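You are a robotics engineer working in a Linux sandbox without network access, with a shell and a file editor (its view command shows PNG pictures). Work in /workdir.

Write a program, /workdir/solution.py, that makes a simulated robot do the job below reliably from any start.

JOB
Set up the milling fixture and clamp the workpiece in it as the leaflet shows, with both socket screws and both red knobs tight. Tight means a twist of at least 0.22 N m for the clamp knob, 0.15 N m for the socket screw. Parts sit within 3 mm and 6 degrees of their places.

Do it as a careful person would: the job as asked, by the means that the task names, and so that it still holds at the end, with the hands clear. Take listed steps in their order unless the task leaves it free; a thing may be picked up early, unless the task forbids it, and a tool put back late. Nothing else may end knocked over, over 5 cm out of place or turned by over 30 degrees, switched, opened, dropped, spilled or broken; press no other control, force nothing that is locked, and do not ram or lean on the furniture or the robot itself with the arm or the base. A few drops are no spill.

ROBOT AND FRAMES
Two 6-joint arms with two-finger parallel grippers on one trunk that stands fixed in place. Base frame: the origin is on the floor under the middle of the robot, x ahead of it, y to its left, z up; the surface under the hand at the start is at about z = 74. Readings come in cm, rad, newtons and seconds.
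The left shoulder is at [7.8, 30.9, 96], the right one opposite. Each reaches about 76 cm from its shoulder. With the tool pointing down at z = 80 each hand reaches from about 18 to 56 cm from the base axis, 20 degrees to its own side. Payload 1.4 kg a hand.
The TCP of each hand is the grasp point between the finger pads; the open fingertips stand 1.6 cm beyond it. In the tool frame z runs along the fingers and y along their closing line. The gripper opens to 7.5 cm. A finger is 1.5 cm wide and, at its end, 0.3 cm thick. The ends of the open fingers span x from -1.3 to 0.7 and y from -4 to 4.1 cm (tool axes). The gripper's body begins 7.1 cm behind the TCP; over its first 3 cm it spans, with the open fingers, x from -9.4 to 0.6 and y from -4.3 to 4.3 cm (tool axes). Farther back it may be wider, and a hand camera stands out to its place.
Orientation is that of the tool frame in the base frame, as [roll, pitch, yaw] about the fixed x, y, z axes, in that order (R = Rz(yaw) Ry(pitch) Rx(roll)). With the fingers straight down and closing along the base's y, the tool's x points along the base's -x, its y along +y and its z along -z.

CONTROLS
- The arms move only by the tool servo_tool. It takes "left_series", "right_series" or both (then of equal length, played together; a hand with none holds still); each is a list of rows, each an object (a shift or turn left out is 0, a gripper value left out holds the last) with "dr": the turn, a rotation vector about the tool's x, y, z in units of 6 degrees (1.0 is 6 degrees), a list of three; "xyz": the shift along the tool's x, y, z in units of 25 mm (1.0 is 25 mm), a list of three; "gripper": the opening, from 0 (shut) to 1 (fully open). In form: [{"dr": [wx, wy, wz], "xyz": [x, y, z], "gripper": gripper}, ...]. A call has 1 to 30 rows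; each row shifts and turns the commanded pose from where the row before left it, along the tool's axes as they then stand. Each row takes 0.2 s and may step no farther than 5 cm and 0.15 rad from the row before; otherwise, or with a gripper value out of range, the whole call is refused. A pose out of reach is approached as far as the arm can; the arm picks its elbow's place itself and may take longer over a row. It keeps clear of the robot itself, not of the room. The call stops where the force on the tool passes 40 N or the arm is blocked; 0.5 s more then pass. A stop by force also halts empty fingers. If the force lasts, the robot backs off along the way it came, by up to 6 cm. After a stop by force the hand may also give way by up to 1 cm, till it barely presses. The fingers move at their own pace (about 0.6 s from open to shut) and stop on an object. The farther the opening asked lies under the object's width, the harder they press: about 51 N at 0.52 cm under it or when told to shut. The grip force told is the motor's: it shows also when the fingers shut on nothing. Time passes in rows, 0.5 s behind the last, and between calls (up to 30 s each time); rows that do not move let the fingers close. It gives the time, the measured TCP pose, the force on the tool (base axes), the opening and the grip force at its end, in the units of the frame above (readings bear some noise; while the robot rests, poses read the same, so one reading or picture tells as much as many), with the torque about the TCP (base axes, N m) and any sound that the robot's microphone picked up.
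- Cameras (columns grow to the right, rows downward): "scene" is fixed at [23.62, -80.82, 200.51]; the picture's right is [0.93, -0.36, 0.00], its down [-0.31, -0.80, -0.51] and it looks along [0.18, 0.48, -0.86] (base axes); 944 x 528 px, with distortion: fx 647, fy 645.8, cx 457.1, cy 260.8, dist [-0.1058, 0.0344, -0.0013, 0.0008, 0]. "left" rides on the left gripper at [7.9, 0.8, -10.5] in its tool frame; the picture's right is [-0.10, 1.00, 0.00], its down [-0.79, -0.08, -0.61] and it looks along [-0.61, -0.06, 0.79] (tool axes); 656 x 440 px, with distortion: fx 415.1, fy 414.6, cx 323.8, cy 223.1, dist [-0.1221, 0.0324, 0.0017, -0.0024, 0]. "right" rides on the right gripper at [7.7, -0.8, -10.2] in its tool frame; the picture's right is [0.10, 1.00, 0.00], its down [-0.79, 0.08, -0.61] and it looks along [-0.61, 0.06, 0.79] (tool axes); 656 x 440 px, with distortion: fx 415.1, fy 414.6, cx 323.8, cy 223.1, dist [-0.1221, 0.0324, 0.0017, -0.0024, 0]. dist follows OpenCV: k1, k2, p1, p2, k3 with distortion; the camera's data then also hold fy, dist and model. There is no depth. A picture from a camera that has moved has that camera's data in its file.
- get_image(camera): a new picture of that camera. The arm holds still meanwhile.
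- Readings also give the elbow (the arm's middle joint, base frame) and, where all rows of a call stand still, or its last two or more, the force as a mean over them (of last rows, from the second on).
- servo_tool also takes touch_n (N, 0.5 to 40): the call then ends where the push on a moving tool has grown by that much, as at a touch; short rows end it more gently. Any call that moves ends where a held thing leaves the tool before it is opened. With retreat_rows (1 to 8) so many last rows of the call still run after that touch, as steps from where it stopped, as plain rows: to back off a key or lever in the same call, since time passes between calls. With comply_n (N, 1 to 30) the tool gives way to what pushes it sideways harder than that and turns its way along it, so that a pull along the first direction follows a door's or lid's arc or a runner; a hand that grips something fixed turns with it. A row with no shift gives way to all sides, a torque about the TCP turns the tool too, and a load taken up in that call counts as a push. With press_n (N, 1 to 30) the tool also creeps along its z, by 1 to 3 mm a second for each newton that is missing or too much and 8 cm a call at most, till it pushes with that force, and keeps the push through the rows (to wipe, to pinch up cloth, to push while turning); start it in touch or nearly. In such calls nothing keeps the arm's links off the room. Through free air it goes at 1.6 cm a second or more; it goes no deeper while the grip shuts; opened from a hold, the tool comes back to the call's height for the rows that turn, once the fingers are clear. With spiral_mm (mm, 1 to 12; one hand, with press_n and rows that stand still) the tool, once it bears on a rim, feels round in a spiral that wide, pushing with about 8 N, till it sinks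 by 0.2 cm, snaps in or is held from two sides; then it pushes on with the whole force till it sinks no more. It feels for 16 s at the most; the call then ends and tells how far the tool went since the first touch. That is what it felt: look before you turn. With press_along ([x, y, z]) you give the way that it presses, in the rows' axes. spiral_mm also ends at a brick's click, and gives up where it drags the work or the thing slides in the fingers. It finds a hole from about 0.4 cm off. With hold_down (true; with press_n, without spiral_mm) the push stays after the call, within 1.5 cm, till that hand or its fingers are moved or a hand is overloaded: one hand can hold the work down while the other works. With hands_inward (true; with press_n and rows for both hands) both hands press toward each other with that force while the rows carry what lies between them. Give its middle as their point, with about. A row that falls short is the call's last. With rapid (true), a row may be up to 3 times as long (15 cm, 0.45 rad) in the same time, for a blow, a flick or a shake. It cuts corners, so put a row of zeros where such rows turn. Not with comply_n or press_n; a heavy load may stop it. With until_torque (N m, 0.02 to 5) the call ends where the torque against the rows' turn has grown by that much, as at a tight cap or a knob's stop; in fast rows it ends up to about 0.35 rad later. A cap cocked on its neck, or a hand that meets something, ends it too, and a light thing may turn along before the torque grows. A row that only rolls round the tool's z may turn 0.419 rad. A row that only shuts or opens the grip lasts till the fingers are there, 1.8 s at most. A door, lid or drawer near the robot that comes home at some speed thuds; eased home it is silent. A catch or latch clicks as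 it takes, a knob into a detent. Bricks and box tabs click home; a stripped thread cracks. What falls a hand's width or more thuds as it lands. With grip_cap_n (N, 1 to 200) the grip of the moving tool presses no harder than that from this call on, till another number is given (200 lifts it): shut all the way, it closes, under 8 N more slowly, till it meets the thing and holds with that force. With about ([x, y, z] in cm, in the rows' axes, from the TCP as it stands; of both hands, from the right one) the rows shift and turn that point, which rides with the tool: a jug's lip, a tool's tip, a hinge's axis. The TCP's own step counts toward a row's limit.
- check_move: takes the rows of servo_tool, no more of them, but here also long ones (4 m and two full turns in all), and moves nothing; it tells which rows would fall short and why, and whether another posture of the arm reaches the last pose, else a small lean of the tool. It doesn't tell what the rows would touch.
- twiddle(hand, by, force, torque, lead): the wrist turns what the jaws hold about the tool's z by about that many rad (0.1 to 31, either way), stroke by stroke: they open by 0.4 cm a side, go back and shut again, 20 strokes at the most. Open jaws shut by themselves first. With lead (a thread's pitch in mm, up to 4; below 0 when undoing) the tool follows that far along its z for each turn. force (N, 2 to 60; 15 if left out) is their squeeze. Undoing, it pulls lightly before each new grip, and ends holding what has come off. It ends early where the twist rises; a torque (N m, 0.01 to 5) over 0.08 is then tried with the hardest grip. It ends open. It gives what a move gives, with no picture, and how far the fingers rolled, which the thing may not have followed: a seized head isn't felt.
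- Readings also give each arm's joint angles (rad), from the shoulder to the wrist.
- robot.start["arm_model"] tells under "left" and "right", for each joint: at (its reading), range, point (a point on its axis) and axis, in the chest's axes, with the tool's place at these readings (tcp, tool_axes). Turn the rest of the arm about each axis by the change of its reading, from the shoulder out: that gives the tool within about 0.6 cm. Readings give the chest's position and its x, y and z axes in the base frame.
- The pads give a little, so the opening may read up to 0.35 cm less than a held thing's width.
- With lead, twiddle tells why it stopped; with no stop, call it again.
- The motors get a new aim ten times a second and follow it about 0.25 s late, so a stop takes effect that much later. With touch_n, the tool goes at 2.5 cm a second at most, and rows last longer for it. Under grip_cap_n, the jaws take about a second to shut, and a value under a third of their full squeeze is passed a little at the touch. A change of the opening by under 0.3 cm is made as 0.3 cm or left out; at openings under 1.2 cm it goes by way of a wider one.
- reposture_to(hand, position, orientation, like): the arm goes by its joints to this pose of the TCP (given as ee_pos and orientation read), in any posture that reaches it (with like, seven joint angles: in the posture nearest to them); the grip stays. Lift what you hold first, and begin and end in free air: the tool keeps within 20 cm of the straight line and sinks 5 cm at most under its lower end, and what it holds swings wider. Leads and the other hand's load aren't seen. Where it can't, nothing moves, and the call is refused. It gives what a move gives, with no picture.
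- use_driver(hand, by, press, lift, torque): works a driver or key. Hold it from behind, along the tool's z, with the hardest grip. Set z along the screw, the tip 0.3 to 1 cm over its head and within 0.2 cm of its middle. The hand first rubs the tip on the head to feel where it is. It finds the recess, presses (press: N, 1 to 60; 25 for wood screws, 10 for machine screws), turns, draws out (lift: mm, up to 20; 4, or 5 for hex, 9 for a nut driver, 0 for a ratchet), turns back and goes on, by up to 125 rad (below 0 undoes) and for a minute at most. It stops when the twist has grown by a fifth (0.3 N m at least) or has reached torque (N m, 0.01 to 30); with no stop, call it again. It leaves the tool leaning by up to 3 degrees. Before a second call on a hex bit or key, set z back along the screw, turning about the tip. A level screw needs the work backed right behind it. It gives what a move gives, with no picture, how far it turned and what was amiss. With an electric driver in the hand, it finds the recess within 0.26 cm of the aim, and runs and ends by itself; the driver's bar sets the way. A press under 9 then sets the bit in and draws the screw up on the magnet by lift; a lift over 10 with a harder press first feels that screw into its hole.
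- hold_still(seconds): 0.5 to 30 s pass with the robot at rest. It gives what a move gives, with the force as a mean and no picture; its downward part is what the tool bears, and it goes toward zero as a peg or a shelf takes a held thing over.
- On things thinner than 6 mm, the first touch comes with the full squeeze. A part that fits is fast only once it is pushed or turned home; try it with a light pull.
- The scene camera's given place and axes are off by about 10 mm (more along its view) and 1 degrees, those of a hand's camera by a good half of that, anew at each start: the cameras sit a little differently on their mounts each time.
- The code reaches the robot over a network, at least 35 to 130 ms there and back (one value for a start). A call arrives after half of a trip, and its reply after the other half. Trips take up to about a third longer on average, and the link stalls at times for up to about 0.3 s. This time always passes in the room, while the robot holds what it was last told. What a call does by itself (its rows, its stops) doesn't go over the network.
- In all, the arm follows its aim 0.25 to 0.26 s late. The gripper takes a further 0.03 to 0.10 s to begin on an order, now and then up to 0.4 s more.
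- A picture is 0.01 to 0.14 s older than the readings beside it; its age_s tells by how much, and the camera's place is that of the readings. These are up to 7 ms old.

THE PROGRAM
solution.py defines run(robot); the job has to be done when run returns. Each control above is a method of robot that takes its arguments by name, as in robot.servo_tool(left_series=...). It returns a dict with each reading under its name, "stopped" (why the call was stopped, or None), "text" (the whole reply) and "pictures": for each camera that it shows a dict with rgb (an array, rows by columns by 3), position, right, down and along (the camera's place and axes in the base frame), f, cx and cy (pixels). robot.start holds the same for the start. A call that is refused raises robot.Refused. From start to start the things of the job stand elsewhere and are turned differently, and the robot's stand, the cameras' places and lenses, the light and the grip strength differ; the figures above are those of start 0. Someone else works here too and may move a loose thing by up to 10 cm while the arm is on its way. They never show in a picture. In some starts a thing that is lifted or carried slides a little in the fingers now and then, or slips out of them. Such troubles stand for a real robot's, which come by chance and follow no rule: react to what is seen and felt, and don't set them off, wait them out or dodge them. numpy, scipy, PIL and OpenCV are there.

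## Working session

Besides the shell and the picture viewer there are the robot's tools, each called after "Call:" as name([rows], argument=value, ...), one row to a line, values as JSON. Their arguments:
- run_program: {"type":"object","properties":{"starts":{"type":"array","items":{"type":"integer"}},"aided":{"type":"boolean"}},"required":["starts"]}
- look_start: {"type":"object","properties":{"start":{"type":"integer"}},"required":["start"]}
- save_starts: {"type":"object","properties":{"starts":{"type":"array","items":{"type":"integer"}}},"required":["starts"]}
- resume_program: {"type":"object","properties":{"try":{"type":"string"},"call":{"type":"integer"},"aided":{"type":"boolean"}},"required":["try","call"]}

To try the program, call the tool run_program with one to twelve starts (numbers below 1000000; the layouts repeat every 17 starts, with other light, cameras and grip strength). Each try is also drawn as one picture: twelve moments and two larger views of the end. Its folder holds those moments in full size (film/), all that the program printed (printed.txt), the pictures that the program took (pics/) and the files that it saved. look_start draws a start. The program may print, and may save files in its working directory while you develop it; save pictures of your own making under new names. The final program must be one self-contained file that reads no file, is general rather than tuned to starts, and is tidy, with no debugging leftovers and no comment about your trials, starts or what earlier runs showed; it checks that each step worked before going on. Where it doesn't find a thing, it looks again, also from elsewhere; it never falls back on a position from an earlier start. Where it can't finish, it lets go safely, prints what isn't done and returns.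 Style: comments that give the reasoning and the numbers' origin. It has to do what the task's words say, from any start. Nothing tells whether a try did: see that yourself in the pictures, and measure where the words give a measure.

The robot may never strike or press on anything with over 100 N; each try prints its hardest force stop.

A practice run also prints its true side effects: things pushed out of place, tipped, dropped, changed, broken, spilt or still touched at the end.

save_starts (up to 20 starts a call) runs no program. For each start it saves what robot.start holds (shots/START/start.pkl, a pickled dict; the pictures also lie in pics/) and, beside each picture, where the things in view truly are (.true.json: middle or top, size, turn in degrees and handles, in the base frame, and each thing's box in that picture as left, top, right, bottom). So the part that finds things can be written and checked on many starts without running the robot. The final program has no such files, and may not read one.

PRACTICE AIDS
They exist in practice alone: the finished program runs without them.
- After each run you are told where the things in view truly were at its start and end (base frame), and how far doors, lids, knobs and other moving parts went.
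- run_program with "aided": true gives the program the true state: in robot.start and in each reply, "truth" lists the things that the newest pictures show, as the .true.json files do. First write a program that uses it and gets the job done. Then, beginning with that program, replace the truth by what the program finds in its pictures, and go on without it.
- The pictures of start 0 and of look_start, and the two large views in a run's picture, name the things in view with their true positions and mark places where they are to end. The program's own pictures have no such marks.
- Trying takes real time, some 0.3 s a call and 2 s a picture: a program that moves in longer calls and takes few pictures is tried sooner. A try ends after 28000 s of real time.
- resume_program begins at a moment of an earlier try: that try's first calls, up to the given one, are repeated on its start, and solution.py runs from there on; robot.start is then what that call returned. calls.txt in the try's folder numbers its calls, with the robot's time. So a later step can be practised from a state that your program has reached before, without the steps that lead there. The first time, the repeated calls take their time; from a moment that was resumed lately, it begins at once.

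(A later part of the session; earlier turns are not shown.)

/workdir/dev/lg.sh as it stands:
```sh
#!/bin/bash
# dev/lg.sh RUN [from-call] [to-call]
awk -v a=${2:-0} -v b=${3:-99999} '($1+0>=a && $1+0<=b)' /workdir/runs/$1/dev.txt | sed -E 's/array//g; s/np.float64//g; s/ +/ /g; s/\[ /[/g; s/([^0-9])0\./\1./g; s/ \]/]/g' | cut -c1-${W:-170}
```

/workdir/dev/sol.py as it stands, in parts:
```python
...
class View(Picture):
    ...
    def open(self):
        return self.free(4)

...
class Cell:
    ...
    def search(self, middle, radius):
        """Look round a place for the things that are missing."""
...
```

View /workdir/v/a.png

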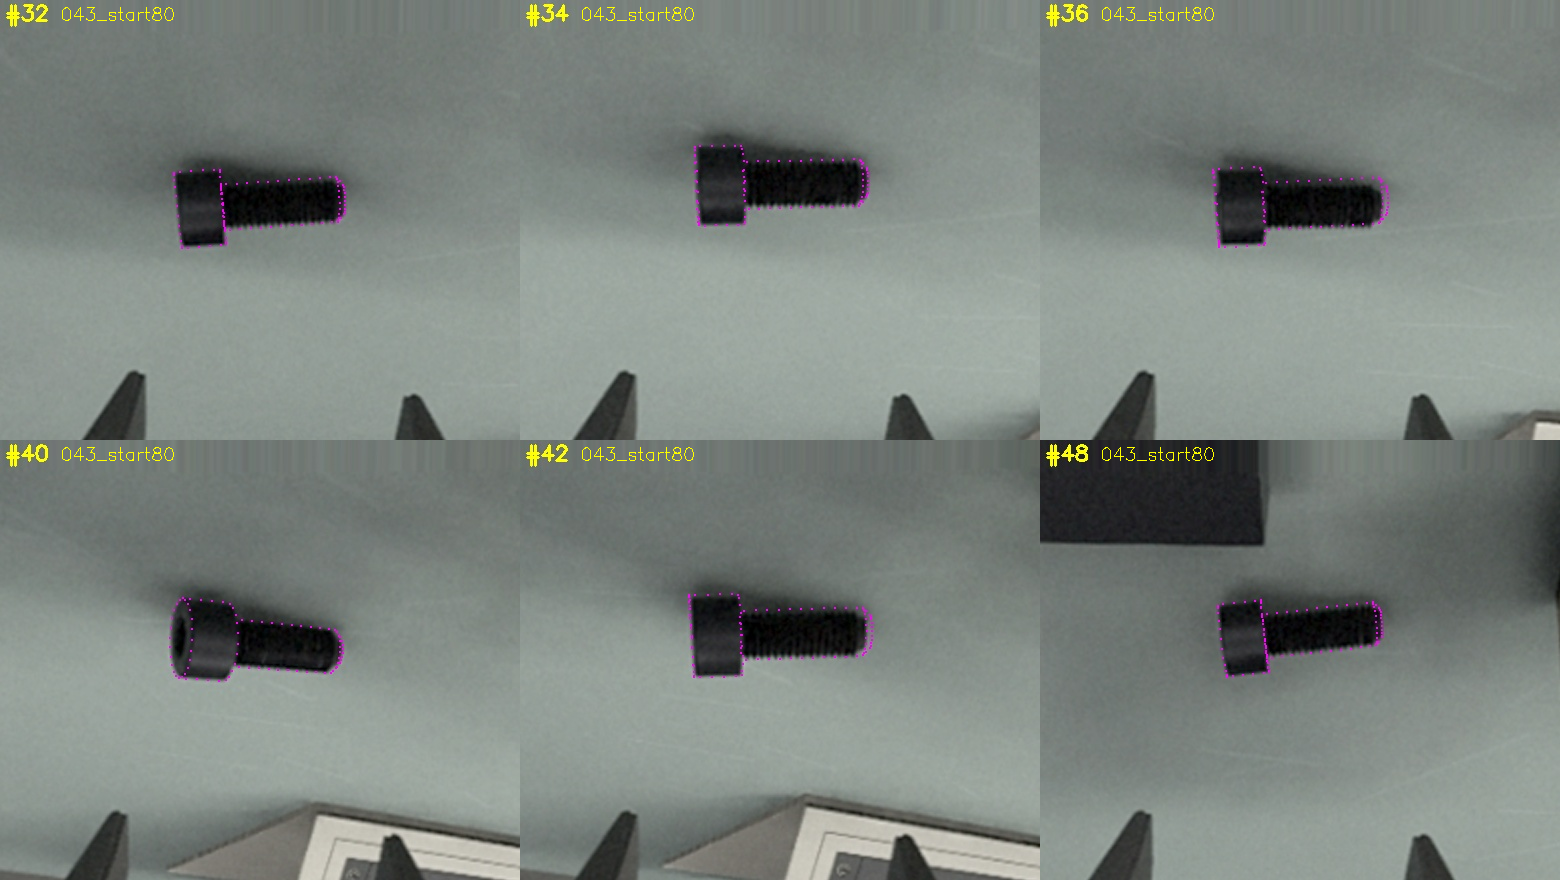

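```bash
cd /workdir && python3 dev/tips.py 043_start80 448 464 screw | cut -c1-190; python3 dev/tips.py 043_start80 527 537 screw | cut -c1-190;  python3 dev/tips.py 043_start80 596 603 screw | cut -c1-190
```

```text
449 r 5 [ 13.36 -44.09   2.33] low 1.62 [-9 24 12 20 20 17] F 0.8 4.4 [6.8 6.6 1.5]-117/6 [ 12.5 -44.   -1.5]153/81 
450 r 6 [ 12.79 -43.99   1.84] low 1.14 [ -8 -46  -4  -7  15   5] F -0.5 4.4 [6.8 6.6 1.5]-117/6 [ 12.5 -44.   -1.5]153/81 
451 r 9 [ 12.51 -44.11  -0.59] low -1.28 [ -7  27  16 -32 -14   8] F 0.4 4.4 [6.8 6.6 1.5]-117/6 [ 12.5 -44.   -1.5]153/81 
452 r 3 [ 12.92 -44.13  -0.38] low -1.08 [ -7   3   4 -28  16   6] F -0.1 4.4 [6.8 6.6 1.5]-117/6 [ 12.5 -44.   -1.5]153/81 
453 r 3 [ 13.22 -44.27  -0.13] low -0.84 [ -6   7  -2 -18  17   7] F -0.9 4.4 [6.8 6.6 1.5]-117/6 [ 12.5 -44.   -1.5]153/81 
454 r 7 [ 13.08 -44.25  -0.87] low -1.57 [ -5  22  21 -19   6   8] F 1.3 4.4 [6.8 6.6 1.5]-117/6 [ 12.5 -44.   -1.5]153/81 
455 r 1 [ 13.06 -44.27  -0.88] low -1.57 [ -5  24  18 -17   6   9] F 2.6 0.68 [6.8 6.6 1.5]-117/6 [ 13.  -42.9  -1.4]-179/90 
456 r 1 [ 13.04 -44.27  -0.88] low -1.58 [ -5  27  11 -13   6   9] F 0.5 3.48 [6.8 6.6 1.5]-117/6 [ 12.9 -42.8  -1.5]153/81 
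457 r 1 [ 13.11 -44.33  -0.95] low -1.65 [ -5  14  35 -25   6   8] F 1.2 4.38 [6.8 6.6 1.5]-117/6 [ 12.9 -42.8  -1.5]153/81 
458 r 8 [ 13.28 -44.52   2.89] low 2.20 [ -7 -60  23   3  15  12] F -0.6 4.38 [6.8 6.6 1.5]-117/6 [ 12.9 -42.8  -1.5]153/81 
459 r 0 [ 13.15 -44.47   2.78] low 2.09 [ -7 -61  25  -4  15  12] F -1.5 4.38 [6.8 6.6 1.5]-117/6 [ 12.9 -42.8  -1.5]153/81 
460 r 1 [ 13.15 -44.56   3.04] low 2.35 [ -5 -46  -1  12  12  11] F -1.0 4.38 [6.8 6.6 1.5]-117/6 [ 12.9 -42.8  -1.5]153/81 
461 r 4 [ 12.45 -43.91   3.54] low 2.85 [  7 -48  -4  21 -15  11] F -0.8 4.38 [6.8 6.6 1.5]-117/6 [ 12.9 -42.8  -1.5]153/81 
462 r 7 [ 12.85 -44.06   2.64] low 1.94 [  7  38   4 -19  -9 -14] F 0.9 4.38 [6.8 6.6 1.5]-117/6 [ 12.9 -42.8  -1.5]153/81 
527 r 5 [ 14.07 -38.99   2.37] low 1.63 [  7   8  12 -17 -17 -17] F 0.2 4.36 [6.8 6.6 1.5]-117/6 [ 13.6 -38.9  -1.5]155/81 
528 r 9 [ 13.74 -38.81  -0.47] low -1.20 [  6  30  14 -27  -6  -7] F 0.6 4.36 [6.8 6.6 1.5]-117/6 [ 13.6 -38.9  -1.5]155/81 
529 r 3 [ 14.21 -39.03  -0.23] low -0.98 [  7   5  -1 -16  -8  -7] F 0.1 4.36 [6.8 6.6 1.5]-117/6 [ 13.6 -38.9  -1.5]155/81 
530 r 6 [ 14.11 -38.96  -0.71] low -1.45 [  6  29  15 -18  -7  -7] F 1.1 4.36 [6.8 6.6 1.5]-117/6 [ 13.6 -38.9  -1.5]155/81 
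531 r 3 [ 14.24 -38.96  -0.79] low -1.52 [  6  -4  18 -11  -6  -6] F 0.2 4.36 [6.8 6.6 1.5]-117/6 [ 13.6 -38.9  -1.5]155/81 
532 r 3 [ 14.31 -38.98  -0.75] low -1.49 [  5  -1  15 -13  -7  -7] F -0.1 4.36 [6.8 6.6 1.5]-117/6 [ 13.6 -38.9  -1.5]155/81 
533 r 1 [ 14.45 -39.06  -0.53] low -1.26 [  6   0  20 -13  -8  -8] F 0.1 0.69 [6.8 6.6 1.5]-117/6 [ 13.6 -37.9  -1.4]180/85 
534 r 1 [ 14.41 -39.05  -0.51] low -1.25 [ 6  4 12 -9 -8 -8] F 0.4 3.49 [6.8 6.6 1.5]-117/6 [ 13.6 -37.9  -1.5]172/81 
535 r 1 [ 14.39 -39.03  -0.5 ] low -1.25 [ 6  6  7 -6 -8 -8] F 0.5 4.39 [6.8 6.6 1.5]-117/6 [ 13.6 -37.9  -1.5]172/81 
536 r 7 [ 14.41 -39.04   2.83] low 2.08 [  6 -46 -25  29 -13 -13] F -0.8 4.39 [6.8 6.6 1.5]-117/6 [ 13.6 -37.9  -1.5]172/81 
537 r 0 [ 14.33 -39.     2.85] low 2.10 [  6 -43 -30  28 -13 -14] F -1.3 4.39 [6.8 6.6 1.5]-117/6 [ 13.6 -37.9  -1.5]172/81 
596 r 11 [  8.39 -40.88  -0.49] low -1.09 [-10  35 -28  18  18  20] F 0.6 4.46 [6.8 6.6 1.5]-117/6 [  8.2 -41.1  -1.5]-2/82 
597 r 3 [  8.6  -41.6   -0.34] low -0.97 [ -4   8 -16 -21 -19  12] F 0.0 4.46 [6.8 6.6 1.5]-117/6 [  8.2 -41.1  -1.5]-2/82 
598 r 3 [  8.91 -41.4   -0.27] low -0.88 [ -4   5 -16 -19  17 -19] F -0.1 4.46 [6.8 6.6 1.5]-117/6 [  8.2 -41.1  -1.5]-2/82 
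599 r 6 [  8.67 -41.3   -1.02] low -1.63 [ -4  35 -15  -7   5  -9] F 1.2 4.46 [6.8 6.6 1.5]-117/6 [  8.2 -41.1  -1.5]-2/82 
600 r 1 [  9.42 -42.07  -0.29] low -0.91 [  0  40  -9  21   7 -10] F 0.7 0.0 [6.8 6.6 1.5]-117/6 [ 11.7 -39.9  -1.5]64/81 
601 r 1 [  9.19 -42.04  -1.  ] low -1.62 [ 0 18 15  3  8 -9] F 0.6 3.5 [6.8 6.6 1.5]-117/6 [ 11.7 -39.9  -1.5]63/81 
602 r 1 [  9.16 -41.93  -1.01] low -1.63 [ 0 23  3  9  8 -9] F 0.6 4.4 [6.8 6.6 1.5]-117/6 [ 11.7 -39.9  -1.5]63/81 
603 r 8 [  9.42 -42.3    3.05] low 2.42 [ -5 -45 -13  18  15 -18] F -1.5 4.4 [6.8 6.6 1.5]-117/6 [ 11.7 -39.9  -1.5]63/81 
```

```bash
cd /workdir && W=150 dev/lg.sh 043_start77 0 700 | cut -c1-150
```

```text
 141 221 survey knob:.81 knob:.81 post:.75 post:.75 asher:.73 block:.73 block:.70 block:.68 screw:.67 asher:.67 x key:.67 utton:.65 clamp:.64 clamp:.6
 141 221 == ck 141 setting block
 148 269 sight setting block right cost 5.4 r0 lean 42 q [.87 .87 .37] off [.17 -.15 .06] ERR[-.01 -.08 .06] y166 t0 #1
 155 280 grip miss [.19 -.03 .04] opening 5.92
 161 292 hand .94 [-.13 .04 .96] reg 136 .73 [.11 -. .11] at [-.41 -.51 .34] ERR[.13 . .04] y91 t2 #2
 168 301 poise 7 [-.01 -.02] [-.9 -.1 -.] .52
 170 302 hand .86 [-.14 .2 -1.78] reg 114 .66 [.08 .05 .13] at [.3 .15 .42] ERR[.37 -.04 .02] y91 t2 #3
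 179 313 poise 9 [.07 .05] [. -.2 .1] 1.31
 180 315 probe [-.06 -.04 .07] [-1.5 -.1 2.]
 182 317 hand .89 [.01 . -.18] reg 0 .00 [.08 .05 .13] at ERR[.35 .07 .01] y91 t1 #4
 184 318 hand .70 [-.04 .05 -.02] reg 128 .71 [.09 -.03 .1] at [.04 -.1 -.03] ERR[.34 -. -.03] y91 t1 #5
 184 318 square [-.01 -.11 .] -.01
 192 329 check .92 [-.31 -.12] .54 ERR[-.01 -.02 .] y91 t0 #6
 195 333 check .92 [-.3 -.11] .79 ERR[-. -.01 .] y91 t0 #7
 198 336 check .90 [-.23 -.12] .22 ERR[.07 -.02 .] y91 t0 #8
 206 357 sight setting block left cost 2.1 r0 lean 30 q [.1 .1 .09] off [3.46 1.76 -1.65] ERR[8.24 -1.66 -1.65] y91 t0 #9
 209 363 sight setting block left cost 2.1 r0 lean 15 q [.68 .11 .05] off [-.06 1.87 -1.96] ERR[4.71 -1.55 -1.96] y91 t0 #10
 225 417 survey block:.60[1.5 7.8]
 230 426 sight setting block left cost 3.3 r0 lean 30 q [.85 .78 .36] off [.11 .12 -.01] ERR[.01 -.01 -.01] y91 t0 #11
 236 436 grip miss [.01 -.03 .] opening 5.92
 242 444 hand .94 [-.2 .08 -.65] reg 96 .64 [-. .04 .11] at [.4 -.28 1.83] ERR[.18 .03 -.07] y90 t1 #12
 248 452 poise 6 [-.02 .06] [-.4 -.9 .1] .75
 249 453 probe [.04 -.05 .01] [-2.5 .1 3.1]
 251 455 hand .73 [.08 -.11 .14] reg 0 .00 [-. .04 .11] at ERR[.06 .02 .05] y91 t1 #13
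 253 456 hand .72 [.01 -.01 .06] reg 126 .77 [.01 -.04 .12] at [-.11 -.16 .05] ERR[.08 -.05 .05] y91 t1 #14
 253 456 square [-. -.17 .] -.31
 261 467 hand .72 [.06 -.1 .01] reg 66 .41 [.01 -.01 .13] at [. -.18 .05] ERR[.09 -.06 -.05] y91 t1 #15
 261 467 square [.11 -.18 .] .02
 268 475 hand .73 [.05 -.09 -.1] reg 123 .76 [-.03 -.03 .14] at [-.06 -.12 .05] ERR[.03 . -.05] y91 t1 #16
 268 475 square [.04 -.12 .] -.19
 287 501 check .84 [-.3 .1] .48 ERR[. . .] y90 t0 #17
 290 507 check .88 [-.15 .1] .71 ERR[.15 . .] y90 t0 #18
 290 507 == ck 290 socket screw
 298 531 sight socket screw right cost 14.6 r1 lean 27 q [.79 .79 .26] off [-.23 .17 .17] ERR[-.23 .06 .27] y-103 t81 #19
 303 539 grip miss [.03 -.11 .09] opening 1.16
 310 553 hand .00 [. . .] reg 0 .00 [-. . -.] at ERR[-.16 -.01 .11] y-61 t81 #20
 312 557 laid [-.16 -.1 .07 -. .01 -.]
 322 580 sight socket screw left cost 5.4 r0 lean 27 q [.77 .77 .29] off [.05 -.15 .06] ERR[-.11 -.15 .18] y-60 t81 #21
 328 589 grip miss [-.02 -.02 -.02] opening 1.16
 334 600 hand .00 [. . .] reg 38 .76 [.02 .17 .07] at [-.18 .23 2.21] ERR[.13 -.08 .21] y75 t1 #22
 342 609 poise 8 [.07 -.01] [-.4 -1. .1] 2.10
 344 611 hand .00 [. . .] reg 53 .73 [.01 .25 .09] at [.61 .01 1.86] ERR[.13 .02 .36] y75 t3 #23
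 349 617 poise 5 [-.03 -.01] [-.6 -.5 -.] 2.19
 350 620 probe [.11 -.13 1.74] [-3.1 1. 3.] S[-. -.1 1.6]t1 B[-.3 .1 -.]y1t0
 367 640 stair 15 [.12 -.58 1.74] [-4. 1.6 2.7] S[.1 -.6 1.6]t5 B[-.3 -2.2 -.]y12t0
 374 649 stair 6 [-.81 .14 .29] [-.4 -1. .6] S[-.9 .1 .1]t5 B[-.4 -2.2 -.]y14t0
 376 650 hand .00 [. . .] reg 241 .89 [-.11 .09 .01] at [-.97 -.02 -1.4] ERR[-.04 -.05 .09] y73 t5 #24
 382 658 stair 5 [-.03 -.09 .15] [.3 . -1.4] S[-. . -.1]t0 B[-.4 -2.2 -.]y14t0
 384 660 hand .00 [. . .] reg 237 .87 [-.13 .08 -.06] at [-.06 -.13 -1.49] ERR[-.03 -.06 .21] y74 t0 #25
 389 665 let go S[-. . -.1]t0 B[-.4 -2.2 -.]y14t0
 391 667 check .53 [-. .26] .00 ERR[-. .26 -.] y74 t0 #26
 394 674 block .76 [-.23 -2.33] 1.00 ERR[.16 -.12 -.14] y104 t0 #27
 394 674 TROUBLE the setting block doesn't stay in its place
 394 674 == ck 394 setting block
 399 688 sight socket screw left fetch lean 35 q [.79 .71 .66] off [. .02 .23] ERR[. .02 .23] y74 t0 #28
 406 700 grip miss [.06 .1 .06] opening 1.16
 409 705 STOPPED stopped in row 9 (left hand): the held thing left the tool; the commanded pose is now the measured one
 409 705 TROUBLE the socket screw slipped out of the fingers
 428 732 survey 
 434 745 sight setting block left cost 4.1 r0 lean 35 q [.68 .62 .47] off [.02 -.16 -.08] ERR[.09 -.18 -.08] y104 t0 #29
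 447 763 grip miss [-.18 -.04 -.05] opening 2.31
 453 772 hand .92 [-.05 -.05 -.32] reg 142 .49 [-.61 .23 -.] at [.26 -.01 2.82] ERR[.04 -.29 -.08] y90 t2 #30
 469 791 poise 15 [.3 -.28] [-.4 -.4 -.2] 2.95
 471 793 hand .90 [-.01 .02 .16] reg 58 .19 [-.61 .23 -.] at [1.26 -.62 2.77] ERR[.31 -.3 -.23] y90 t3 #31
 487 812 poise 15 [.18 -.21] [-.7 -.3 -.1] 2.96
 488 815 probe [1.22 -.52 2.88] [-1.3 1.2 12.7]
 489 818 probe [1.23 -.63 2.96] [-.2 .8 13.2]
 494 825 hand .94 [.03 -.03 .46] reg 56 .16 [-.61 .23 -.] at [1.45 -.09 5.92] ERR[.4 -.25 .11] y90 t4 #32
 510 844 poise 15 [.2 -.29] [.1 -.3 -.1] 2.94
 511 848 probe [1.27 -.6 2.81] [-4.3 2.3 12.4]
 512 850 probe [1.31 -.65 2.85] [1.3 3. 16.2]
 517 857 hand .88 [-. -. .39] reg 20 .07 [-.61 .23 -.] at [1.91 -.77 3.04] ERR[.87 -.42 -.07] y90 t3 #33
 533 876 TROUBLE the hand doesn't settle over its aim
 540 890 hand .85 [.01 -.02 .44] reg 0 .00 [-.03 .01 -.] at ERR[-.44 -.05 -.02] y-105 t1 #34
 542 894 laid [-.17 .12 . -.01 . .]
 551 907 sight setting block left cost 2.9 r0 lean 24 q [.83 .83 .5] off [.13 -.13 -.25] ERR[-.34 -.1 -.25] y-105 t0 #35
 558 917 grip miss [-.03 .1 .13] opening 2.35
 565 932 hand .79 [.1 -.21 .77] reg 139 .89 [-.46 .36 .13] at [-.51 -.25 2.98] ERR[-.01 -. -.02] y-90 t2 #36
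 581 950 TROUBLE the hand doesn't settle over its aim
 585 961 STOPPED stopped in row 6 (left hand): the held thing left the tool; the commanded pose is now the measured one
 585 961 TROUBLE the setting block slipped out of the fingers
 601 984 survey block:.68[-13.5 49.1]
 606 992 sight setting block left cost 3.3 r0 lean 30 q [.83 .83 .38] off [-.02 .2 -.02] ERR[-.4 -.22 -.02] y-71 t0 #37
 611 1001 grip miss [.02 .1 -.03] opening 5.92
 617 1013 hand .94 [-.21 .16 -.78] reg 46 .33 [.05 -.07 .17] at [.46 -.6 2.79] ERR[.33 -.1 -.11] y-90 t1 #38
 633 1032 TROUBLE the hand doesn't settle over its aim
 639 1044 hand .95 [.13 -.19 2.24] reg 0 .00 [.01 -.02 .04] at ERR[-.4 -.25 .04] y-15 t2 #39
 642 1049 laid [.15 .08 .06 . -.01 .]
 652 1064 sight setting block left cost 4.7 r0 lean 13 q [.81 .81 .48] off [.22 .07 -.25] ERR[-.14 -.05 -.25] y-15 t0 #40
 658 1073 grip miss [.11 -.04 .25] opening 2.35
 664 1086 hand .72 [.07 .05 1.98] reg 177 .83 [-.68 .29 -.06] at [-.59 -.2 2.7] ERR[.1 .04 -.2] y89 t1 #41
 680 1105 TROUBLE the hand doesn't settle over its aim
 686 1117 hand .76 [-.18 .03 -5.46] reg 0 .00 [-.1 .04 -.01] at ERR[-.57 -.18 -.26] y120 t2 #42
 689 1121 laid [-.11 .05 -.07 . . .]
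 698 1133 sight setting block left cost 4.0 r0 lean 24 q [.83 .82 .49] off [.04 -.04 -.25] ERR[-.48 -.2 -.25] y120 t0 #43
 File "solution.py", line 2801, in run
 job.work()
 ~~~~~~~~^^
 File "solution.py", line 2770, in work
 self.mount_block()
 ~~~~~~~~~~~~~~~~^^
 File "solution.py", line 2740, in mount_block
 self.fill(seat)
 ~~~~~~~~~^^^^^^
 File "solution.py", line 2726, in fill
 raise Trouble(f"the {seat.shape.name} couldn't be fitted")
<run_path>.Trouble: the setting block couldn't be fitted
```

```bash
cd /workdir && W=150 dev/lg.sh 043_start82 270 800 | cut -c1-150; echo; W=150 dev/lg.sh 043_start78 250 400 | cut -c1-150
```

```text
 296 478 survey block:.62[-9.4 -14.2]
 303 498 sight setting block right cost 2.1 r0 lean 30 q [.85 .85 .4] off [.15 .07 .06] ERR[-.05 .02 .06] y-96 t0 #3
 307 505 grip miss [.19 -.05 .03] opening 5.91
 312 516 hand .92 [-.22 .24 -1.08] reg 147 .67 [.07 -.02 -.] at [.14 -.12 .86] ERR[.33 -.01 -.14] y-90 t1 #4
 321 527 poise 9 [-.01 -.04] [.1 .3 -.] .86
 322 529 probe [-.01 -.04 -.04] [-1.5 .4 3.7]
 324 530 hand .89 [.07 -.09 -.04] reg 0 .00 [.07 -.02 -.] at ERR[.29 -.03 -.13] y-90 t1 #5
 326 532 hand .89 [.04 -.05 .18] reg 144 .73 [.01 -. -.02] at [-.22 -. -.01] ERR[.19 -.01 -.11] y-90 t1 #6
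 326 532 square [-.24 -.01 .] -.06
 335 543 hand .90 [-.03 .04 -.1] reg 146 .74 [.02 -.03 -.05] at [.03 -.02 -.04] ERR[.23 -.02 -.04] y-89 t1 #7
 335 543 square [-.03 -.02 .] .27
 342 553 check .93 [-.12 -.02] 1.18 ERR[.08 -.02 .] y-89 t0 #8
 342 553 == ck 342 socket screw
 347 563 sight socket screw right cost 9.6 r0 lean 33 q [.78 .78 .25] off [-.09 .08 .06] ERR[-.24 .05 .17] y-79 t81 #9
 352 570 grip miss [-.02 .02 .04] opening 1.04
 358 582 hand .00 [. . .] reg 0 .00 [-. -. .] at [-.29 .09 1.61] ERR[.02 .09 .31] y-121 t2 #10
 365 590 poise 7 [-.01 -.02] [-.1 -. -.1] 1.90
 366 592 probe [.1 .04 1.94] [-3.6 -.3 1.8] S[-. -.1 1.6]t2 B[-.2 . -.]y1t0
 371 599 stair 4 [-.27 -.08 1.36] [-2.6 -.2 .1] S[-.3 -.2 1.1]t4 B[-2.2 -.1 -.]y23t0
 373 602 stair 1 [-.22 .01 .91] [-2.1 .3 -.2] S[-.3 -.1 .7]t3 B[-2.2 -.1 -.]y23t0
 376 606 stair 2 [-.05 -.04 .86] [-.6 .2 .1] S[-.1 -.1 .6]t3 B[-2.2 -.1 -.]y23t0
 377 607 stair 0 [-.18 -.08 .36] [-3.1 -.1 .8] S[-.3 -.2 .1]t3 B[-2.2 -.1 -.]y23t0
 379 609 hand .00 [. . .] reg 185 .81 [-.09 -.13 .05] at [-.24 -.14 -1.23] ERR[.05 .04 .27] y-120 t3 #11
 382 613 stair 2 [.14 .02 .67] [. -1.1 1.3] S[.2 . .4]t3 B[-2.2 -.1 -.]y23t0
 384 614 hand .00 [. . .] reg 193 .85 [-.03 -.14 -.02] at [.21 .07 -.95] ERR[-.02 .03 .24] y-120 t3 #12
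 387 619 stair 2 [.03 .03 .63] [-3.2 .4 1.8] S[-. . .4]t2 B[-2.2 -.1 -.]y23t0
 389 620 hand .00 [. . .] reg 195 .86 [-.09 -.15 .04] at [-. .09 -.91] ERR[-.03 .04 .29] y-120 t2 #13
 394 626 let go S[-. . -.1]t0 B[-2.2 -.1 -.]y23t0
 396 628 check .60 [-.02 -.19] .00 ERR[-.02 -.19 -.] y-120 t0 #14
 399 636 block .85 [-2.21 -.12] 1.00 ERR[-.01 -.01 -.04] y-67 t0 #15
 399 636 TROUBLE the setting block doesn't stay in its place
 399 636 == ck 399 setting block
 404 645 sight socket screw right fetch lean 42 q [.72 .66 .48] off [-.19 -.28 .14] ERR[-.19 -.28 .14] y-120 t0 #16
 409 654 grip miss [.03 -.01 -.03] opening 1.06
 415 667 hand .80 [-.14 .13 -.84] reg 0 .00 [-.01 -.03 .01] at ERR[-.08 .02 .12] y-16 t81 #17
 417 670 laid [-.1 -.03 .13 .01 -. -.]
 430 701 sight setting block left cost 13.7 r1 lean 35 q [.79 .71 .33] off [.01 -.07 -.02] ERR[-.02 -.1 -.02] y-67 t0 #18
 435 710 grip miss [.1 -.1 .18] opening 2.32
 441 719 hand .82 [-.03 -.08 .13] reg 0 .00 [-.01 .02 .01] at ERR[-.11 -.06 .09] y-30 t0 #19
 444 724 laid [. -.18 .15 -.01 -. -.]
 455 748 sight setting block right cost 2.0 r0 lean 30 q [.88 .88 .47] off [.23 .28 .09] ERR[.03 .11 .09] y-30 t0 #20
 461 758 grip miss [.25 .13 .09] opening 5.91
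 467 769 hand .94 [-.32 .28 -1.52] reg 144 .68 [.04 -.04 .01] at [-.1 -.34 .38] ERR[.4 -.03 -.12] y-90 t1 #21
 469 772 poise 2 [. -.03] [.2 -.1 -.2] .60
 470 774 probe [.03 -.03 -.1] [-2.6 -.4 1.7]
 472 775 hand .92 [.06 -.09 -.03] reg 0 .00 [.04 -.04 .01] at ERR[.31 -.04 -.09] y-90 t1 #22
 474 777 hand .92 [.04 -.06 .1] reg 148 .76 [.02 -.01 .02] at [-.17 -. -.05] ERR[.23 -.01 -.05] y-90 t1 #23
 474 777 square [-.27 -.01 .] -.11
 481 786 hand .77 [-.06 .09 .05] reg 145 .75 [.01 -.04 -.01] at [.11 -.01 -.06] ERR[.2 -.01 -.06] y-91 t1 #24
 481 786 square [-.01 -.01 .] -.33
 489 795 check .92 [-.1 -.04] -.82 ERR[-. -.04 .] y-91 t0 #25
 489 795 == ck 489 socket screw
 494 808 sight socket screw right cost 6.0 r0 lean 39 q [.77 .76 .42] off [.27 -.06 -.] ERR[-.12 .01 .11] y-14 t82 #26
 499 816 grip miss [.01 -.04 .01] opening 1.18
 500 818 STOPPED stopped in row 7 (right hand): the held thing left the tool; the commanded pose is now the measured one
 500 818 TROUBLE the socket screw slipped out of the fingers
 520 847 survey screw:.61[-1.7 -24.2]
 523 858 block .93 [.01 -.07] 1.00 ERR[.08 -.06 -.07] y-91 t0 #27
 528 880 sight socket screw right cost 15.3 r1 lean 3 q [.7 .7 .46] off [.01 . -.03] ERR[-.23 .08 .07] y-170 t81 #28
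 532 887 grip miss [.05 -.11 .] opening 1.18
 539 901 hand .62 [-.01 -.12 2.19] reg 0 .00 [. -. -.] at ERR[.08 .02 .21] y-13 t82 #29
 541 904 laid [-.18 -.12 .15 -. -. .]
 553 930 sight socket screw left cost 7.0 r0 lean 39 q [.75 .75 .29] off [.01 .11 .07] ERR[.03 .29 .17] y-15 t81 #30
 557 936 grip miss [.13 -.1 .13] opening 1.15
 563 948 hand .00 [. . .] reg 28 .40 [-.01 .26 .19] at [-. .39 1.66] ERR[.11 -.02 .56] y106 t1 #31
 570 957 poise 7 [-.02 -.01] [-.1 -.7 .3] 1.01
 571 959 probe [.26 -.28 2.09] [-3.2 1.9 2.4] S[.3 -.3 1.6]t2 B[-.1 . -.]y-1t0
 585 976 stair 13 [.02 -.13 2.11] [. .6 2.6] S[.1 -.1 1.6]t2 B[.6 -.7 -.]y18t0
 586 978 stair 0 [.01 -.13 2.07] [-.5 1.1 2.1] S[-. -.2 1.6]t2 B[.6 -.7 -.]y18t0
 590 982 hand .00 [. . .] reg 6 .10 [-.01 .26 .19] at [-.27 -.05 1.25] ERR[.12 .13 .05] y107 t1 #32
 600 994 poise 10 [-.07 .01] [-.2 .2 .1] 1.77
 601 996 probe [.12 -.19 1.61] [-1.9 . 1.2] S[.1 -.2 1.6]t1 B[.6 -.7 -.]y18t0
 605 1002 stair 3 [.38 -.18 1.6] [-.2 .3 1.9] S[.3 -.1 1.6]t1 B[.6 -.7 -.]y18t0
 614 1013 stair 8 [-.12 -.09 1.61] [-2.2 1. 3.1] S[-.1 . 1.6]t0 B[.6 -.7 -.]y18t0
 618 1016 hand .00 [. . .] reg 7 .12 [-.01 .26 .19] at [.13 .05 1.98] ERR[.22 .07 .08] y107 t0 #33
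 628 1028 poise 10 [-.01 .03] [-.5 .5 .2] 1.88
 629 1031 probe [-.2 .17 1.61] [-.8 .8 1.3] S[-.2 .2 1.6]t1 B[.6 -.7 -.]y18t0
 634 1038 stair 4 [.02 .11 1.6] [-4.2 1.7 3.1] S[-. .2 1.6]t0 B[.6 -.7 -.]y18t0
 635 1040 stair 0 [.12 -.09 1.6] [-.2 .4 3.3] S[.1 .1 1.6]t1 B[.6 -.7 -.]y18t0
 639 1043 hand .00 [. . .] reg 7 .11 [-.01 .26 .19] at [.36 .19 1.6] ERR[.17 .04 .1] y108 t1 #34
 641 1046 poise 2 [-.03 .01] [.4 . .2] .98
 642 1048 probe [.09 -.37 1.59] [-1.2 1.3 3.2] S[.1 -.3 1.6]t2 B[.6 -.7 -.]y18t0
 643 1050 stair 0 [.27 -.52 1.59] [-5. 2.2 2.2] S[.3 -.5 1.6]t1 B[.6 -.7 -.]y18t0
 650 1058 stair 6 [-.11 -.3 1.63] [-2.9 1.4 3.8] S[-.1 -.3 1.6]t2 B[.5 -.7 -.]y18t0
 653 1062 hand .00 [. . .] reg 9 .15 [-.01 .26 .19] at [-.15 .23 1.58] ERR[.15 .07 .08] y108 t3 #35
 664 1075 poise 11 [.01 .09] [-.2 .5 .2] 2.14
 665 1078 probe [-.42 .38 1.59] [-2.7 .3 3.4] S[-.3 .4 1.6]t1 B[.5 -.7 -.]y18t0
 673 1088 stair 7 [-.31 .16 1.55] [. .6 2.5] S[-.3 .2 1.6]t1 B[.5 -.7 -.]y18t0
 679 1095 stair 5 [-.12 .22 1.55] [. .8 4.] S[-.1 .3 1.6]t0 B[.5 -.7 -.]y18t0
 681 1098 TROUBLE the socket screw won't go in
 686 1107 hand .00 [. . .] reg 0 .00 [-. .02 .01] at ERR[-.13 .11 .33] y138 t82 #36
 688 1111 laid [-.06 -.11 .26 . . -.]
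 696 1123 block .85 [.59 -.69] 1.00 ERR[-.02 .01 -.01] y-72 t0 #37
 701 1133 sight socket screw left cost 8.0 r0 lean 33 q [.76 .75 .31] off [-.21 -.14 .08] ERR[-.28 -.05 .18] y140 t82 #38
 706 1142 grip miss [-.16 -.11 -.02] opening 1.06
 712 1152 hand .00 [. . .] reg 36 .55 [.02 .14 .15] at [.02 -.6 1.86] ERR[.03 .1 .26] y123 t2 #39
 718 1159 poise 6 [.04 -.05] [-1.1 . -.2] 2.35
 720 1161 hand .00 [. . .] reg 30 .47 [-.03 .16 .14] at [.78 -1.04 2.07] ERR[.02 .12 .27] y123 t2 #40
 729 1172 poise 9 [.01 -.02] [-.2 .2 .1] 1.58
 730 1174 probe [.2 -.93 1.89] [-.7 .7 2.8] S[.3 -1. 1.6]t1 B[.6 -.7 -.]y18t0
 745 1192 stair 14 [-.04 -.91 .91] [-2.1 .9 .5] S[-. -1. .6]t1 B[.6 -.9 -.]y17t0
 747 1194 stair 1 [-.01 -.76 .35] [-.6 .6 -1.] S[.1 -.9 .]t1 B[.6 -.9 -.]y17t0
 749 1196 hand .00 [. . .] reg 198 .89 [-.01 .14 -.04] at [.11 -.77 -1.43] ERR[-. .12 .17] y122 t1 #41
 751 1198 stair 1 [-.04 -.02 .45] [1. -.8 -.4] S[-. -.2 .3]t1 B[.5 -.2 -.]y15t0
 753 1200 hand .00 [. . .] reg 198 .93 [. .09 .01] at [.09 -.03 -1.08] ERR[.07 .16 .12] y122 t1 #42
 758 1206 let go S[-. . -.1]t0 B[.5 . -.]y15t0
 760 1208 check .75 [.02 -.01] .00 ERR[.02 -.01 -.] y110 t0 #43
 763 1214 block .87 [.53 .05] 1.00 ERR[.02 .05 -.02] y-75 t0 #44
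 763 1214 == ck 763 socket screw
 769 1239 sight socket screw right cost 14.0 r1 lean 9 q [.7 .7 .44] off [-.01 .02 .] ERR[-.23 .09 .1] y18 t82 #45
 777 1251 grip miss [.13 -.21 .23] opening 1.18
 783 1263 hand .59 [.1 -.19 2.68] reg 0 .00 [. -. -.] at ERR[-.11 .01 .13] y156 t82 #46
 785 1266 laid [-.14 -.1 .17 -. -. -.]
 795 1280 sight socket screw right cost 5.6 r0 lean 39 q [.78 .78 .48] off [-.09 .05 .01] ERR[-.22 .05 .11] y155 t82 #47
 800 1288 grip miss [-.01 -.07 .04] opening 1.18

 250 439 stair 1 [-.07 -.02 .82] [. .4 1.1] S[-.1 -.1 .4]t1 B[-. -.1 -.]y-2t0
 252 442 stair 1 [.09 .01 .84] [-.5 -.6 1.4] S[-. . .5]t1 B[-. -.1 -.]y-2t0
 253 444 stair 0 [.08 .01 .82] [-.6 -.8 .2] S[-. . .5]t1 B[-. -.1 -.]y-2t0
 257 448 hand .00 [. . .] reg 31 .79 [-.03 .13 .16] at [-.2 -.11 1.53] ERR[-.01 -.03 .83] y-74 t1 #15
 259 450 poise 2 [.04 .01] [.9 -1.1 -.1] 2.24
 261 452 hand .00 [. . .] reg 60 .95 [-.02 -. .15] at [.8 -.01 1.96] ERR[.01 -.05 .96] y-74 t3 #16
 264 456 poise 3 [-.01 -.02] [-.3 .8 -.] 1.86
 265 458 probe [.35 .09 2.6] [-1. -1.2 3.] S[.3 .1 1.6]t1 B[-. -.1 -.]y-2t0
 278 475 stair 12 [.24 -.05 2.5] [-2.5 -.9 .9] S[.2 .1 1.6]t1 B[-.4 -.1 -.]y-11t0
 281 479 stair 2 [.13 .01 2.51] [-3.1 -.4 2.2] S[.1 .1 1.6]t1 B[-.4 -.1 -.]y-11t0
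 285 483 hand .00 [. . .] reg 11 .31 [-.02 -. .15] at [-.26 .02 1.69] ERR[.04 -.14 .39] y-72 t1 #17
 290 489 poise 5 [.01 -.03] [-.3 -. -.1] 1.63
 291 492 probe [.24 -.25 2.04] [-.7 .2 2.3] S[.2 -.2 1.6]t2 B[-.4 -.1 -.]y-11t0
 293 495 stair 1 [-.13 -.31 1.98] [-2.1 -.5 1.1] S[-.2 -.2 1.6]t2 B[-.4 -.1 -.]y-11t0
 295 498 stair 1 [-.04 -.25 1.99] [-1.3 -.2 1.8] S[-.1 -.2 1.6]t2 B[-.4 -.1 -.]y-11t0
 298 501 hand .00 [. . .] reg 5 .16 [-.02 -. .15] at [.04 -.34 2.02] ERR[.01 -.15 -.18] y-71 t2 #18
 306 510 poise 8 [.07 .03] [.1 -.5 .3] 2.09
 308 512 hand .00 [. . .] reg 7 .16 [-.02 -. .15] at [.78 .42 1.83] ERR[. -.2 -.07] y-70 t3 #19
 316 522 poise 8 [.07 -.] [-.6 -.6 -.2] 1.85
 317 525 probe [.28 .26 1.95] [.2 .1 .5] S[.2 .4 1.9]t1 B[-.4 -.1 -.]y-11t0
 324 534 stair 6 [-.06 .23 1.78] [-.4 -.1 -.1] S[-.1 .3 1.8]t1 B[-.4 -.1 -.]y-11t0
 327 538 stair 2 [.15 .21 1.72] [-1.6 -1. .] S[.1 .3 1.7]t1 B[-.4 -.1 -.]y-11t0
 328 540 stair 0 [.1 .24 1.63] [-2.5 -.7 2.6] S[.1 .4 1.6]t1 B[-.4 -.1 -.]y-11t0
 332 544 hand .00 [. . .] reg 8 .24 [-.02 -. .15] at [-.23 .28 1.73] ERR[.06 -.08 -.07] y-70 t0 #20
 333 545 poise 1 [-.04 -.02] [-. -.1 -.5] 1.85
 335 546 hand .00 [. . .] reg 17 .30 [-.02 -. .15] at [.45 -.37 1.55] ERR[-. -.08 -.05] y-70 t3 #21
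 337 549 poise 2 [.01 -.04] [.2 -.2 -.] 1.81
 338 552 probe [-.4 -.52 1.61] [-.2 . 2.4] S[-.4 -.5 1.6]t2 B[-.4 -.1 -.]y-11t0
 344 560 stair 5 [-.08 -.46 1.61] [-.8 .2 2.6] S[-.1 -.4 1.6]t2 B[-.4 -.1 -.]y-11t0
 345 562 stair 0 [-.08 -.45 1.62] [-1.2 -.3 2.5] S[-.1 -.4 1.6]t2 B[-.4 -.1 -.]y-11t0
 346 563 TROUBLE the socket screw won't go in
 352 574 hand .00 [. . .] reg 0 .00 [-. -. .02] at ERR[.23 -.32 .19] y-1 t79 #22
 354 578 laid [-.14 -.06 .18 .01 .01 -.]
 361 589 block .90 [-.35 -.08] 1.00 ERR[.04 .02 -.03] y79 t0 #23
 367 600 sight socket screw right cost 9.1 r0 lean 45 q [.81 .81 .2] off [-.21 .34 .21] ERR[.05 -.02 .33] y1 t81 #24
 372 608 grip miss [.11 -.07 -.04] opening 1.16
 378 620 hand .00 [. . .] reg 14 .29 [. -. -.] at [-.87 -.1 1.77] ERR[.03 -.09 .27] y-75 t1 #25
 381 624 poise 3 [-.02 .01] [-.3 .3 -.1] 2.21
 383 625 hand .00 [. . .] reg 53 .87 [-.04 -.01 .1] at [-.02 .12 2.06] ERR[-.07 -.09 .35] y-76 t3 #26
 385 628 poise 2 [.02 -.01] [-.2 .1 -.2] 2.33
 386 631 probe [-.5 .06 2.02] [-2.2 -.5 3.6] S[-.5 .1 1.6]t1 B[-.4 -.1 -.]y-11t0
 390 636 stair 3 [-.56 .01 2.03] [-.3 .1 3.4] S[-.5 .1 1.6]t1 B[-.4 -.1 -.]y-11t0
 391 638 stair 0 [-.55 .01 2.02] [-2.4 .2 3.3] S[-.5 .1 1.6]t1 B[-.4 -.1 -.]y-11t0
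 394 641 hand .00 [. . .] reg 43 .88 [-.08 -. .1] at [-.75 -.33 1.66] ERR[-.04 -.14 -.04] y-75 t1 #27
 397 645 poise 3 [-. .02] [.4 -.1 -.1] 1.59
 398 648 probe [-.95 . .92] [-1.8 -.3 1.8] S[-.9 .1 1.]t1 B[-.4 . -.]y-11t0
```

```bash
cd /workdir && python3 - <<'E'
import glob,re
rows=[]
for f in sorted(glob.glob('runs/04[1-3]_*/dev.txt')+glob.glob('runs/039_*/dev.txt')):
    L=open(f).read().split('\n')
    for i,l in enumerate(L):
        if 'probe' in l and ' S[' in l:
            n=lambda s:[float(x) for x in s.split()]
            est=n(re.search(r'probe \[(.*?)\]',l)[1]); S=n(re.search(r'S\[(.*?)\]',l)[1]); m=re.search(r'B\[(.*?)\]y(-?\d+)',l)
            if not m: continue
            hand=[x for x in L[max(i-4,0):i] if ' hand ' in x][-1:]; sh=float(hand[0].split('hand')[1].split()[0]) if hand else -1
            j=i+1; st=[]
            while j<len(L) and ('stair' in L[j] or 'hand' in L[j] or 'let go' in L[j]):
                if 'stair' in L[j]: st.append(L[j].split('stair')[1].split()[0])
                if 'let go' in L[j]: break
                j+=1
            last=[x for x in L[i:j+1] if ' B[' in x][-1]; m2=re.search(r'B\[(.*?)\]y(-?\d+)',last); B=n(m[1]); B2=n(m2[1])
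            rows.append((est[2],f[5:16].replace('_start','/'),int(l.split()[0]),S[2],sh,','.join(st),round(((B[0]-B2[0])**2+(B[1]-B2[1])**2)**.5,1),int(m2[2])-int(m[2]),'go' if 'let go' in last else '--'))
for r in sorted(rows): print(*r)
E
```

```text
0.5 042/74 421 0.5 0.75 4 0.2 -6 go
0.59 041/58 232 0.3 0.0 3 0.0 1 go
0.6 039/48 182 0.4 0.49 2,3 0.3 -6 go
0.69 043/75 231 0.7 0.73 2 0.0 -2 go
0.81 042/67 573 0.7 0.66 1 0.2 -4 go
0.86 039/54 262 -3.0 0.76 2,15,15,15 0.1 6 go
0.9 042/71 253 0.9 0.61 2,2 0.3 4 go
0.92 043/78 398 1.0 0.0 2,7 0.4 10 go
0.94 041/63 448 -0.1 0.79 1,2,3 0.2 0 go
0.98 043/80 270 0.9 0.7 4,3 0.4 -6 go
1.0 042/71 200 1.0 0.65 1,2 0.2 -4 go
1.01 042/67 1144 0.9 0.69 2,1 0.9 31 go
1.03 041/56 257 1.1 0.0 3,2 0.2 -1 go
1.04 041/63 229 0.9 0.76 1 0.1 1 go
1.04 042/67 391 1.1 0.0 4,2 0.3 -1 go
1.07 042/67 522 0.8 0.0 3 0.2 -3 go
1.09 039/47 242 1.0 0.83 1,2,1,2 0.0 0 go
1.09 041/55 238 -0.1 0.83 2,1 0.2 1 go
1.09 042/70 242 -3.0 0.0 2,10 0.3 1 go
1.09 042/76 239 0.6 0.0 4,15,9 0.0 -2 go
1.11 043/82 813 1.0 0.72 2,9 0.5 -12 go
1.13 041/62 243 -3.0 0.0 1,2 0.1 -1 go
1.14 041/58 189 -3.0 0.0 1,2 0.1 -1 go
1.15 043/72 212 0.8 0.0 1,3 0.1 -1 go
1.16 041/57 622 1.1 0.68 2,2 0.1 -1 go
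1.16 042/64 656 1.0 0.0 2,6 0.2 5 go
1.17 039/47 581 1.3 0.59 2,0 0.2 -3 go
1.18 039/54 362 1.1 0.77 1,1,4 0.2 5 go
1.18 043/91 331 1.2 0.81 1,1,0,6 0.1 1 go
1.19 042/64 275 -0.1 0.0 1,2 0.0 0 --
1.19 043/72 258 -0.1 0.81 2,4 0.0 2 go
1.2 042/69 321 1.1 0.0 3,12 0.1 0 go
1.21 042/64 242 0.5 0.0 1,7,6 0.0 0 --
1.22 043/78 205 1.2 0.81 1,0,1 0.1 -1 go
1.23 039/51 1077 1.3 0.77 2,3 0.9 -30 go
1.23 039/53 584 1.2 0.64 2,5,3 0.1 1 --
1.23 041/59 307 -0.1 0.0  0.0 0 --
1.24 039/48 252 1.2 0.78 3,2 0.1 1 go
1.27 041/56 381 1.4 0.0 2,1,15,2,15 0.1 0 go
1.27 041/59 244 0.8 0.0 1,1 0.1 1 go
1.27 043/73 360 -0.1 0.0 3,4 0.1 2 go
1.28 039/50 220 1.1 0.81 1,3 0.1 -1 go
1.28 042/68 214 0.9 0.0 2,2 0.2 -4 go
1.29 043/79 341 -0.1 0.74 2,1,0 0.0 1 go
1.3 041/60 268 1.1 0.0 1,11 0.2 -9 go
1.31 039/54 609 1.2 0.8 1,1,1 0.1 1 go
1.31 042/66 236 0.7 0.0 3 0.1 1 go
1.32 039/47 473 1.6 1.0 2,1 0.0 0 --
1.33 039/47 526 1.6 1.0 6,0 0.1 1 --
1.37 039/47 405 1.6 1.0 15,10 0.0 0 --
1.37 039/54 548 -3.0 0.82 1,5,2 0.4 6 go
1.37 041/60 348 -0.1 0.79 3,1,2,2,5 0.4 9 go
1.39 039/47 488 1.6 1.0 5,0 0.1 2 --
1.42 039/47 541 1.6 1.0 0,0 0.0 0 --
1.43 039/47 335 1.6 1.0 0,14 0.1 -1 --
1.43 039/47 383 1.6 1.0 5,1 0.0 1 --
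1.43 039/51 283 0.7 0.88 1,0,2,4,1 0.0 0 --
1.43 043/78 245 1.1 0.0 0,1,1,1,0 0.0 -1 --
1.44 039/47 363 1.6 1.0 9,1 0.0 0 --
1.46 041/61 210 1.4 0.78 1,1,1 0.1 0 go
1.47 039/51 308 0.3 0.76 0,0 0.0 0 --
1.47 039/53 419 1.6 0.5 14,9 0.0 0 --
1.48 039/52 347 1.5 0.32 0,8 0.0 0 go
1.49 039/47 500 1.6 1.0 5,2 0.0 0 --
1.49 039/53 465 1.6 0.76 15,14 0.0 1 --
1.51 042/68 479 -0.1 0.74 2,2 0.1 0 go
1.53 039/53 647 1.6 0.76 13,10 0.0 0 --
1.54 042/74 501 1.1 0.0 2,6,2 0.1 3 go
1.55 039/50 271 1.5 0.64 3,1,0,1 0.2 1 go
1.56 039/47 316 1.1 0.65 7,4 0.2 5 --
1.56 041/57 1261 -0.6 0.0 0,0 0.0 0 --
1.56 041/57 1320 -0.6 0.0 2,0 0.0 0 --
1.56 042/64 608 1.6 0.0 0,0 0.0 0 --
1.57 039/51 321 0.3 0.76 0,1,0 0.0 0 --
1.57 041/56 238 1.6 0.0 4,1 0.0 0 --
1.59 043/82 642 1.6 0.0 0,6 0.1 0 --
1.59 043/82 665 1.6 0.0 7,5 0.0 0 --
1.6 041/57 1296 -0.6 0.0 9,6 0.0 0 --
1.6 042/64 570 1.6 0.0 0,0 0.0 0 --
1.61 039/49 330 1.6 0.71 7,8 0.0 0 --
1.61 041/57 1268 -0.6 0.0 1,1 0.0 0 --
1.61 042/64 596 1.6 0.0 0,0 0.0 0 --
1.61 043/78 338 1.6 0.0 5,0 0.0 0 --
1.61 043/82 601 1.6 0.0 3,8 0.0 0 --
1.61 043/82 629 1.6 0.0 4,0 0.0 0 --
1.62 039/53 408 1.7 0.67 0,0 0.0 0 --
1.62 042/64 487 1.5 0.81 0,1,7 0.1 2 go
1.62 042/64 579 1.6 0.0 0,0 0.0 0 --
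1.64 039/49 278 1.6 0.68 0,0 0.0 0 --
1.65 039/54 504 -3.0 0.76 0,1,2 0.5 -8 go
1.66 039/52 326 1.6 0.32 2,5 0.0 0 --
1.67 039/49 237 1.6 0.56 15,8 0.1 1 --
1.67 039/51 252 1.0 0.76 0,2 0.0 0 --
1.67 042/64 291 -0.1 0.0 8,10 0.0 0 --
1.68 039/49 299 1.6 0.74 8,4 0.0 0 --
1.68 042/69 429 1.6 0.75 4,8 0.1 2 go
1.69 042/67 1008 1.6 0.73 0,0 0.0 0 --
1.7 039/51 854 1.6 0.84 7,2,2,0,1 1.7 9 go
1.7 041/56 357 1.6 0.0 0,10 0.0 0 --
1.71 042/64 458 1.6 0.86 9,0 0.2 -5 --
1.71 042/67 1078 1.6 0.73 0,0 0.0 0 --
1.71 042/67 1087 1.6 0.72 7,4 0.0 0 --
1.72 042/67 1051 1.6 0.71 0,6 0.0 0 --
1.73 042/67 1020 1.6 0.74 6,6 0.0 0 --
1.74 043/73 274 1.6 0.0 0,5,4,3 0.1 -1 go
1.74 043/77 350 1.6 0.0 15,6,5 2.3 13 go
1.76 039/51 911 1.6 0.7 7,2 0.1 1 --
1.76 039/53 568 1.6 0.62 1,3 0.0 0 --
1.76 043/91 449 1.6 0.0 1,2 0.1 -3 go
1.78 042/67 365 1.6 0.0 4,5 0.0 0 --
1.79 042/64 557 1.6 0.0 1,1 0.0 0 --
1.8 039/49 469 1.6 0.66 3,2,1,2,3 11.1 72 go
1.83 039/51 940 1.6 0.83 0,2,6,3,3,4,3 0.7 30 go
1.83 039/53 390 1.8 0.58 3,0 0.0 0 --
1.83 041/57 1251 -0.6 0.0 0,0 0.0 0 --
1.87 039/53 539 1.6 0.72 3,0 0.0 0 --
1.89 039/49 399 1.6 0.71 13,3,2,2 0.9 -7 go
1.89 039/53 288 1.6 0.6 6,1,9 0.2 9 go
1.89 043/82 730 1.6 0.0 14,1,1 0.7 -3 go
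1.91 041/62 358 1.5 0.0 3,15,9 0.2 2 go
1.94 043/82 366 1.6 0.0 4,1,2,0,2,2 2.0 22 go
1.95 039/51 777 1.6 0.57 1 0.1 1 --
1.95 043/78 317 1.9 0.0 6,2,0 0.0 0 --
2.01 039/49 1200 -2.0 0.69 1,3,3 0.2 -3 go
2.01 041/55 191 1.6 0.0 2,1,2 0.0 1 go
2.02 039/53 611 1.6 0.54 6,9 0.1 -2 --
2.02 043/78 386 1.6 0.0 3,0 0.0 0 --
2.04 043/78 291 1.6 0.0 1,1 0.0 0 --
2.05 042/69 282 1.6 0.0 6,4 0.0 0 --
2.07 039/51 217 1.6 0.88 6,7,6 5.5 -84 --
2.08 042/66 278 1.6 0.0 1,5,5 0.1 -1 go
2.09 039/53 378 1.7 0.72 2,0 0.0 0 --
2.09 041/61 251 1.6 0.0 1,0,1,1,2,1 0.1 1 go
2.09 043/82 571 1.6 0.0 13,0 1.0 19 --
2.1 039/53 221 1.6 0.57 6 0.0 0 --
2.1 043/75 279 -0.1 0.0 15,3,3 0.2 0 go
2.1 043/79 235 1.6 0.0 1,1,15,12 0.1 -1 go
2.11 039/47 224 1.6 0.53 2,0 0.3 -5 --
2.11 042/70 321 1.6 0.0 5,2,1 0.0 1 go
2.15 041/56 203 1.6 0.0 11,4 0.0 0 --
2.16 039/52 229 1.6 0.83 6,2,1 0.1 -3 go
2.18 042/76 374 -0.1 0.0 1,2,3,1,2,0 0.1 1 go
2.22 039/53 721 1.6 1.0 6,2,1,7 0.1 0 go
2.22 041/56 325 1.6 0.0 9,7 0.0 0 --
2.24 039/49 218 1.6 0.73 5,0 0.0 1 --
2.25 042/67 236 1.6 0.0 4,6,2,0,15,15 0.2 2 --
2.3 042/67 335 1.6 0.0 4,0 0.0 0 --
2.31 042/76 353 -0.1 0.0 2,5,0 0.2 2 --
2.31 043/73 228 1.6 0.0 13,15 0.0 0 --
2.6 043/78 265 1.6 0.0 12,2 0.4 -9 --
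2.8 042/67 307 1.6 0.0 8,0 1.0 -4 --
3.29 042/64 323 1.6 0.0 4,5,1,0 0.0 0 --
```

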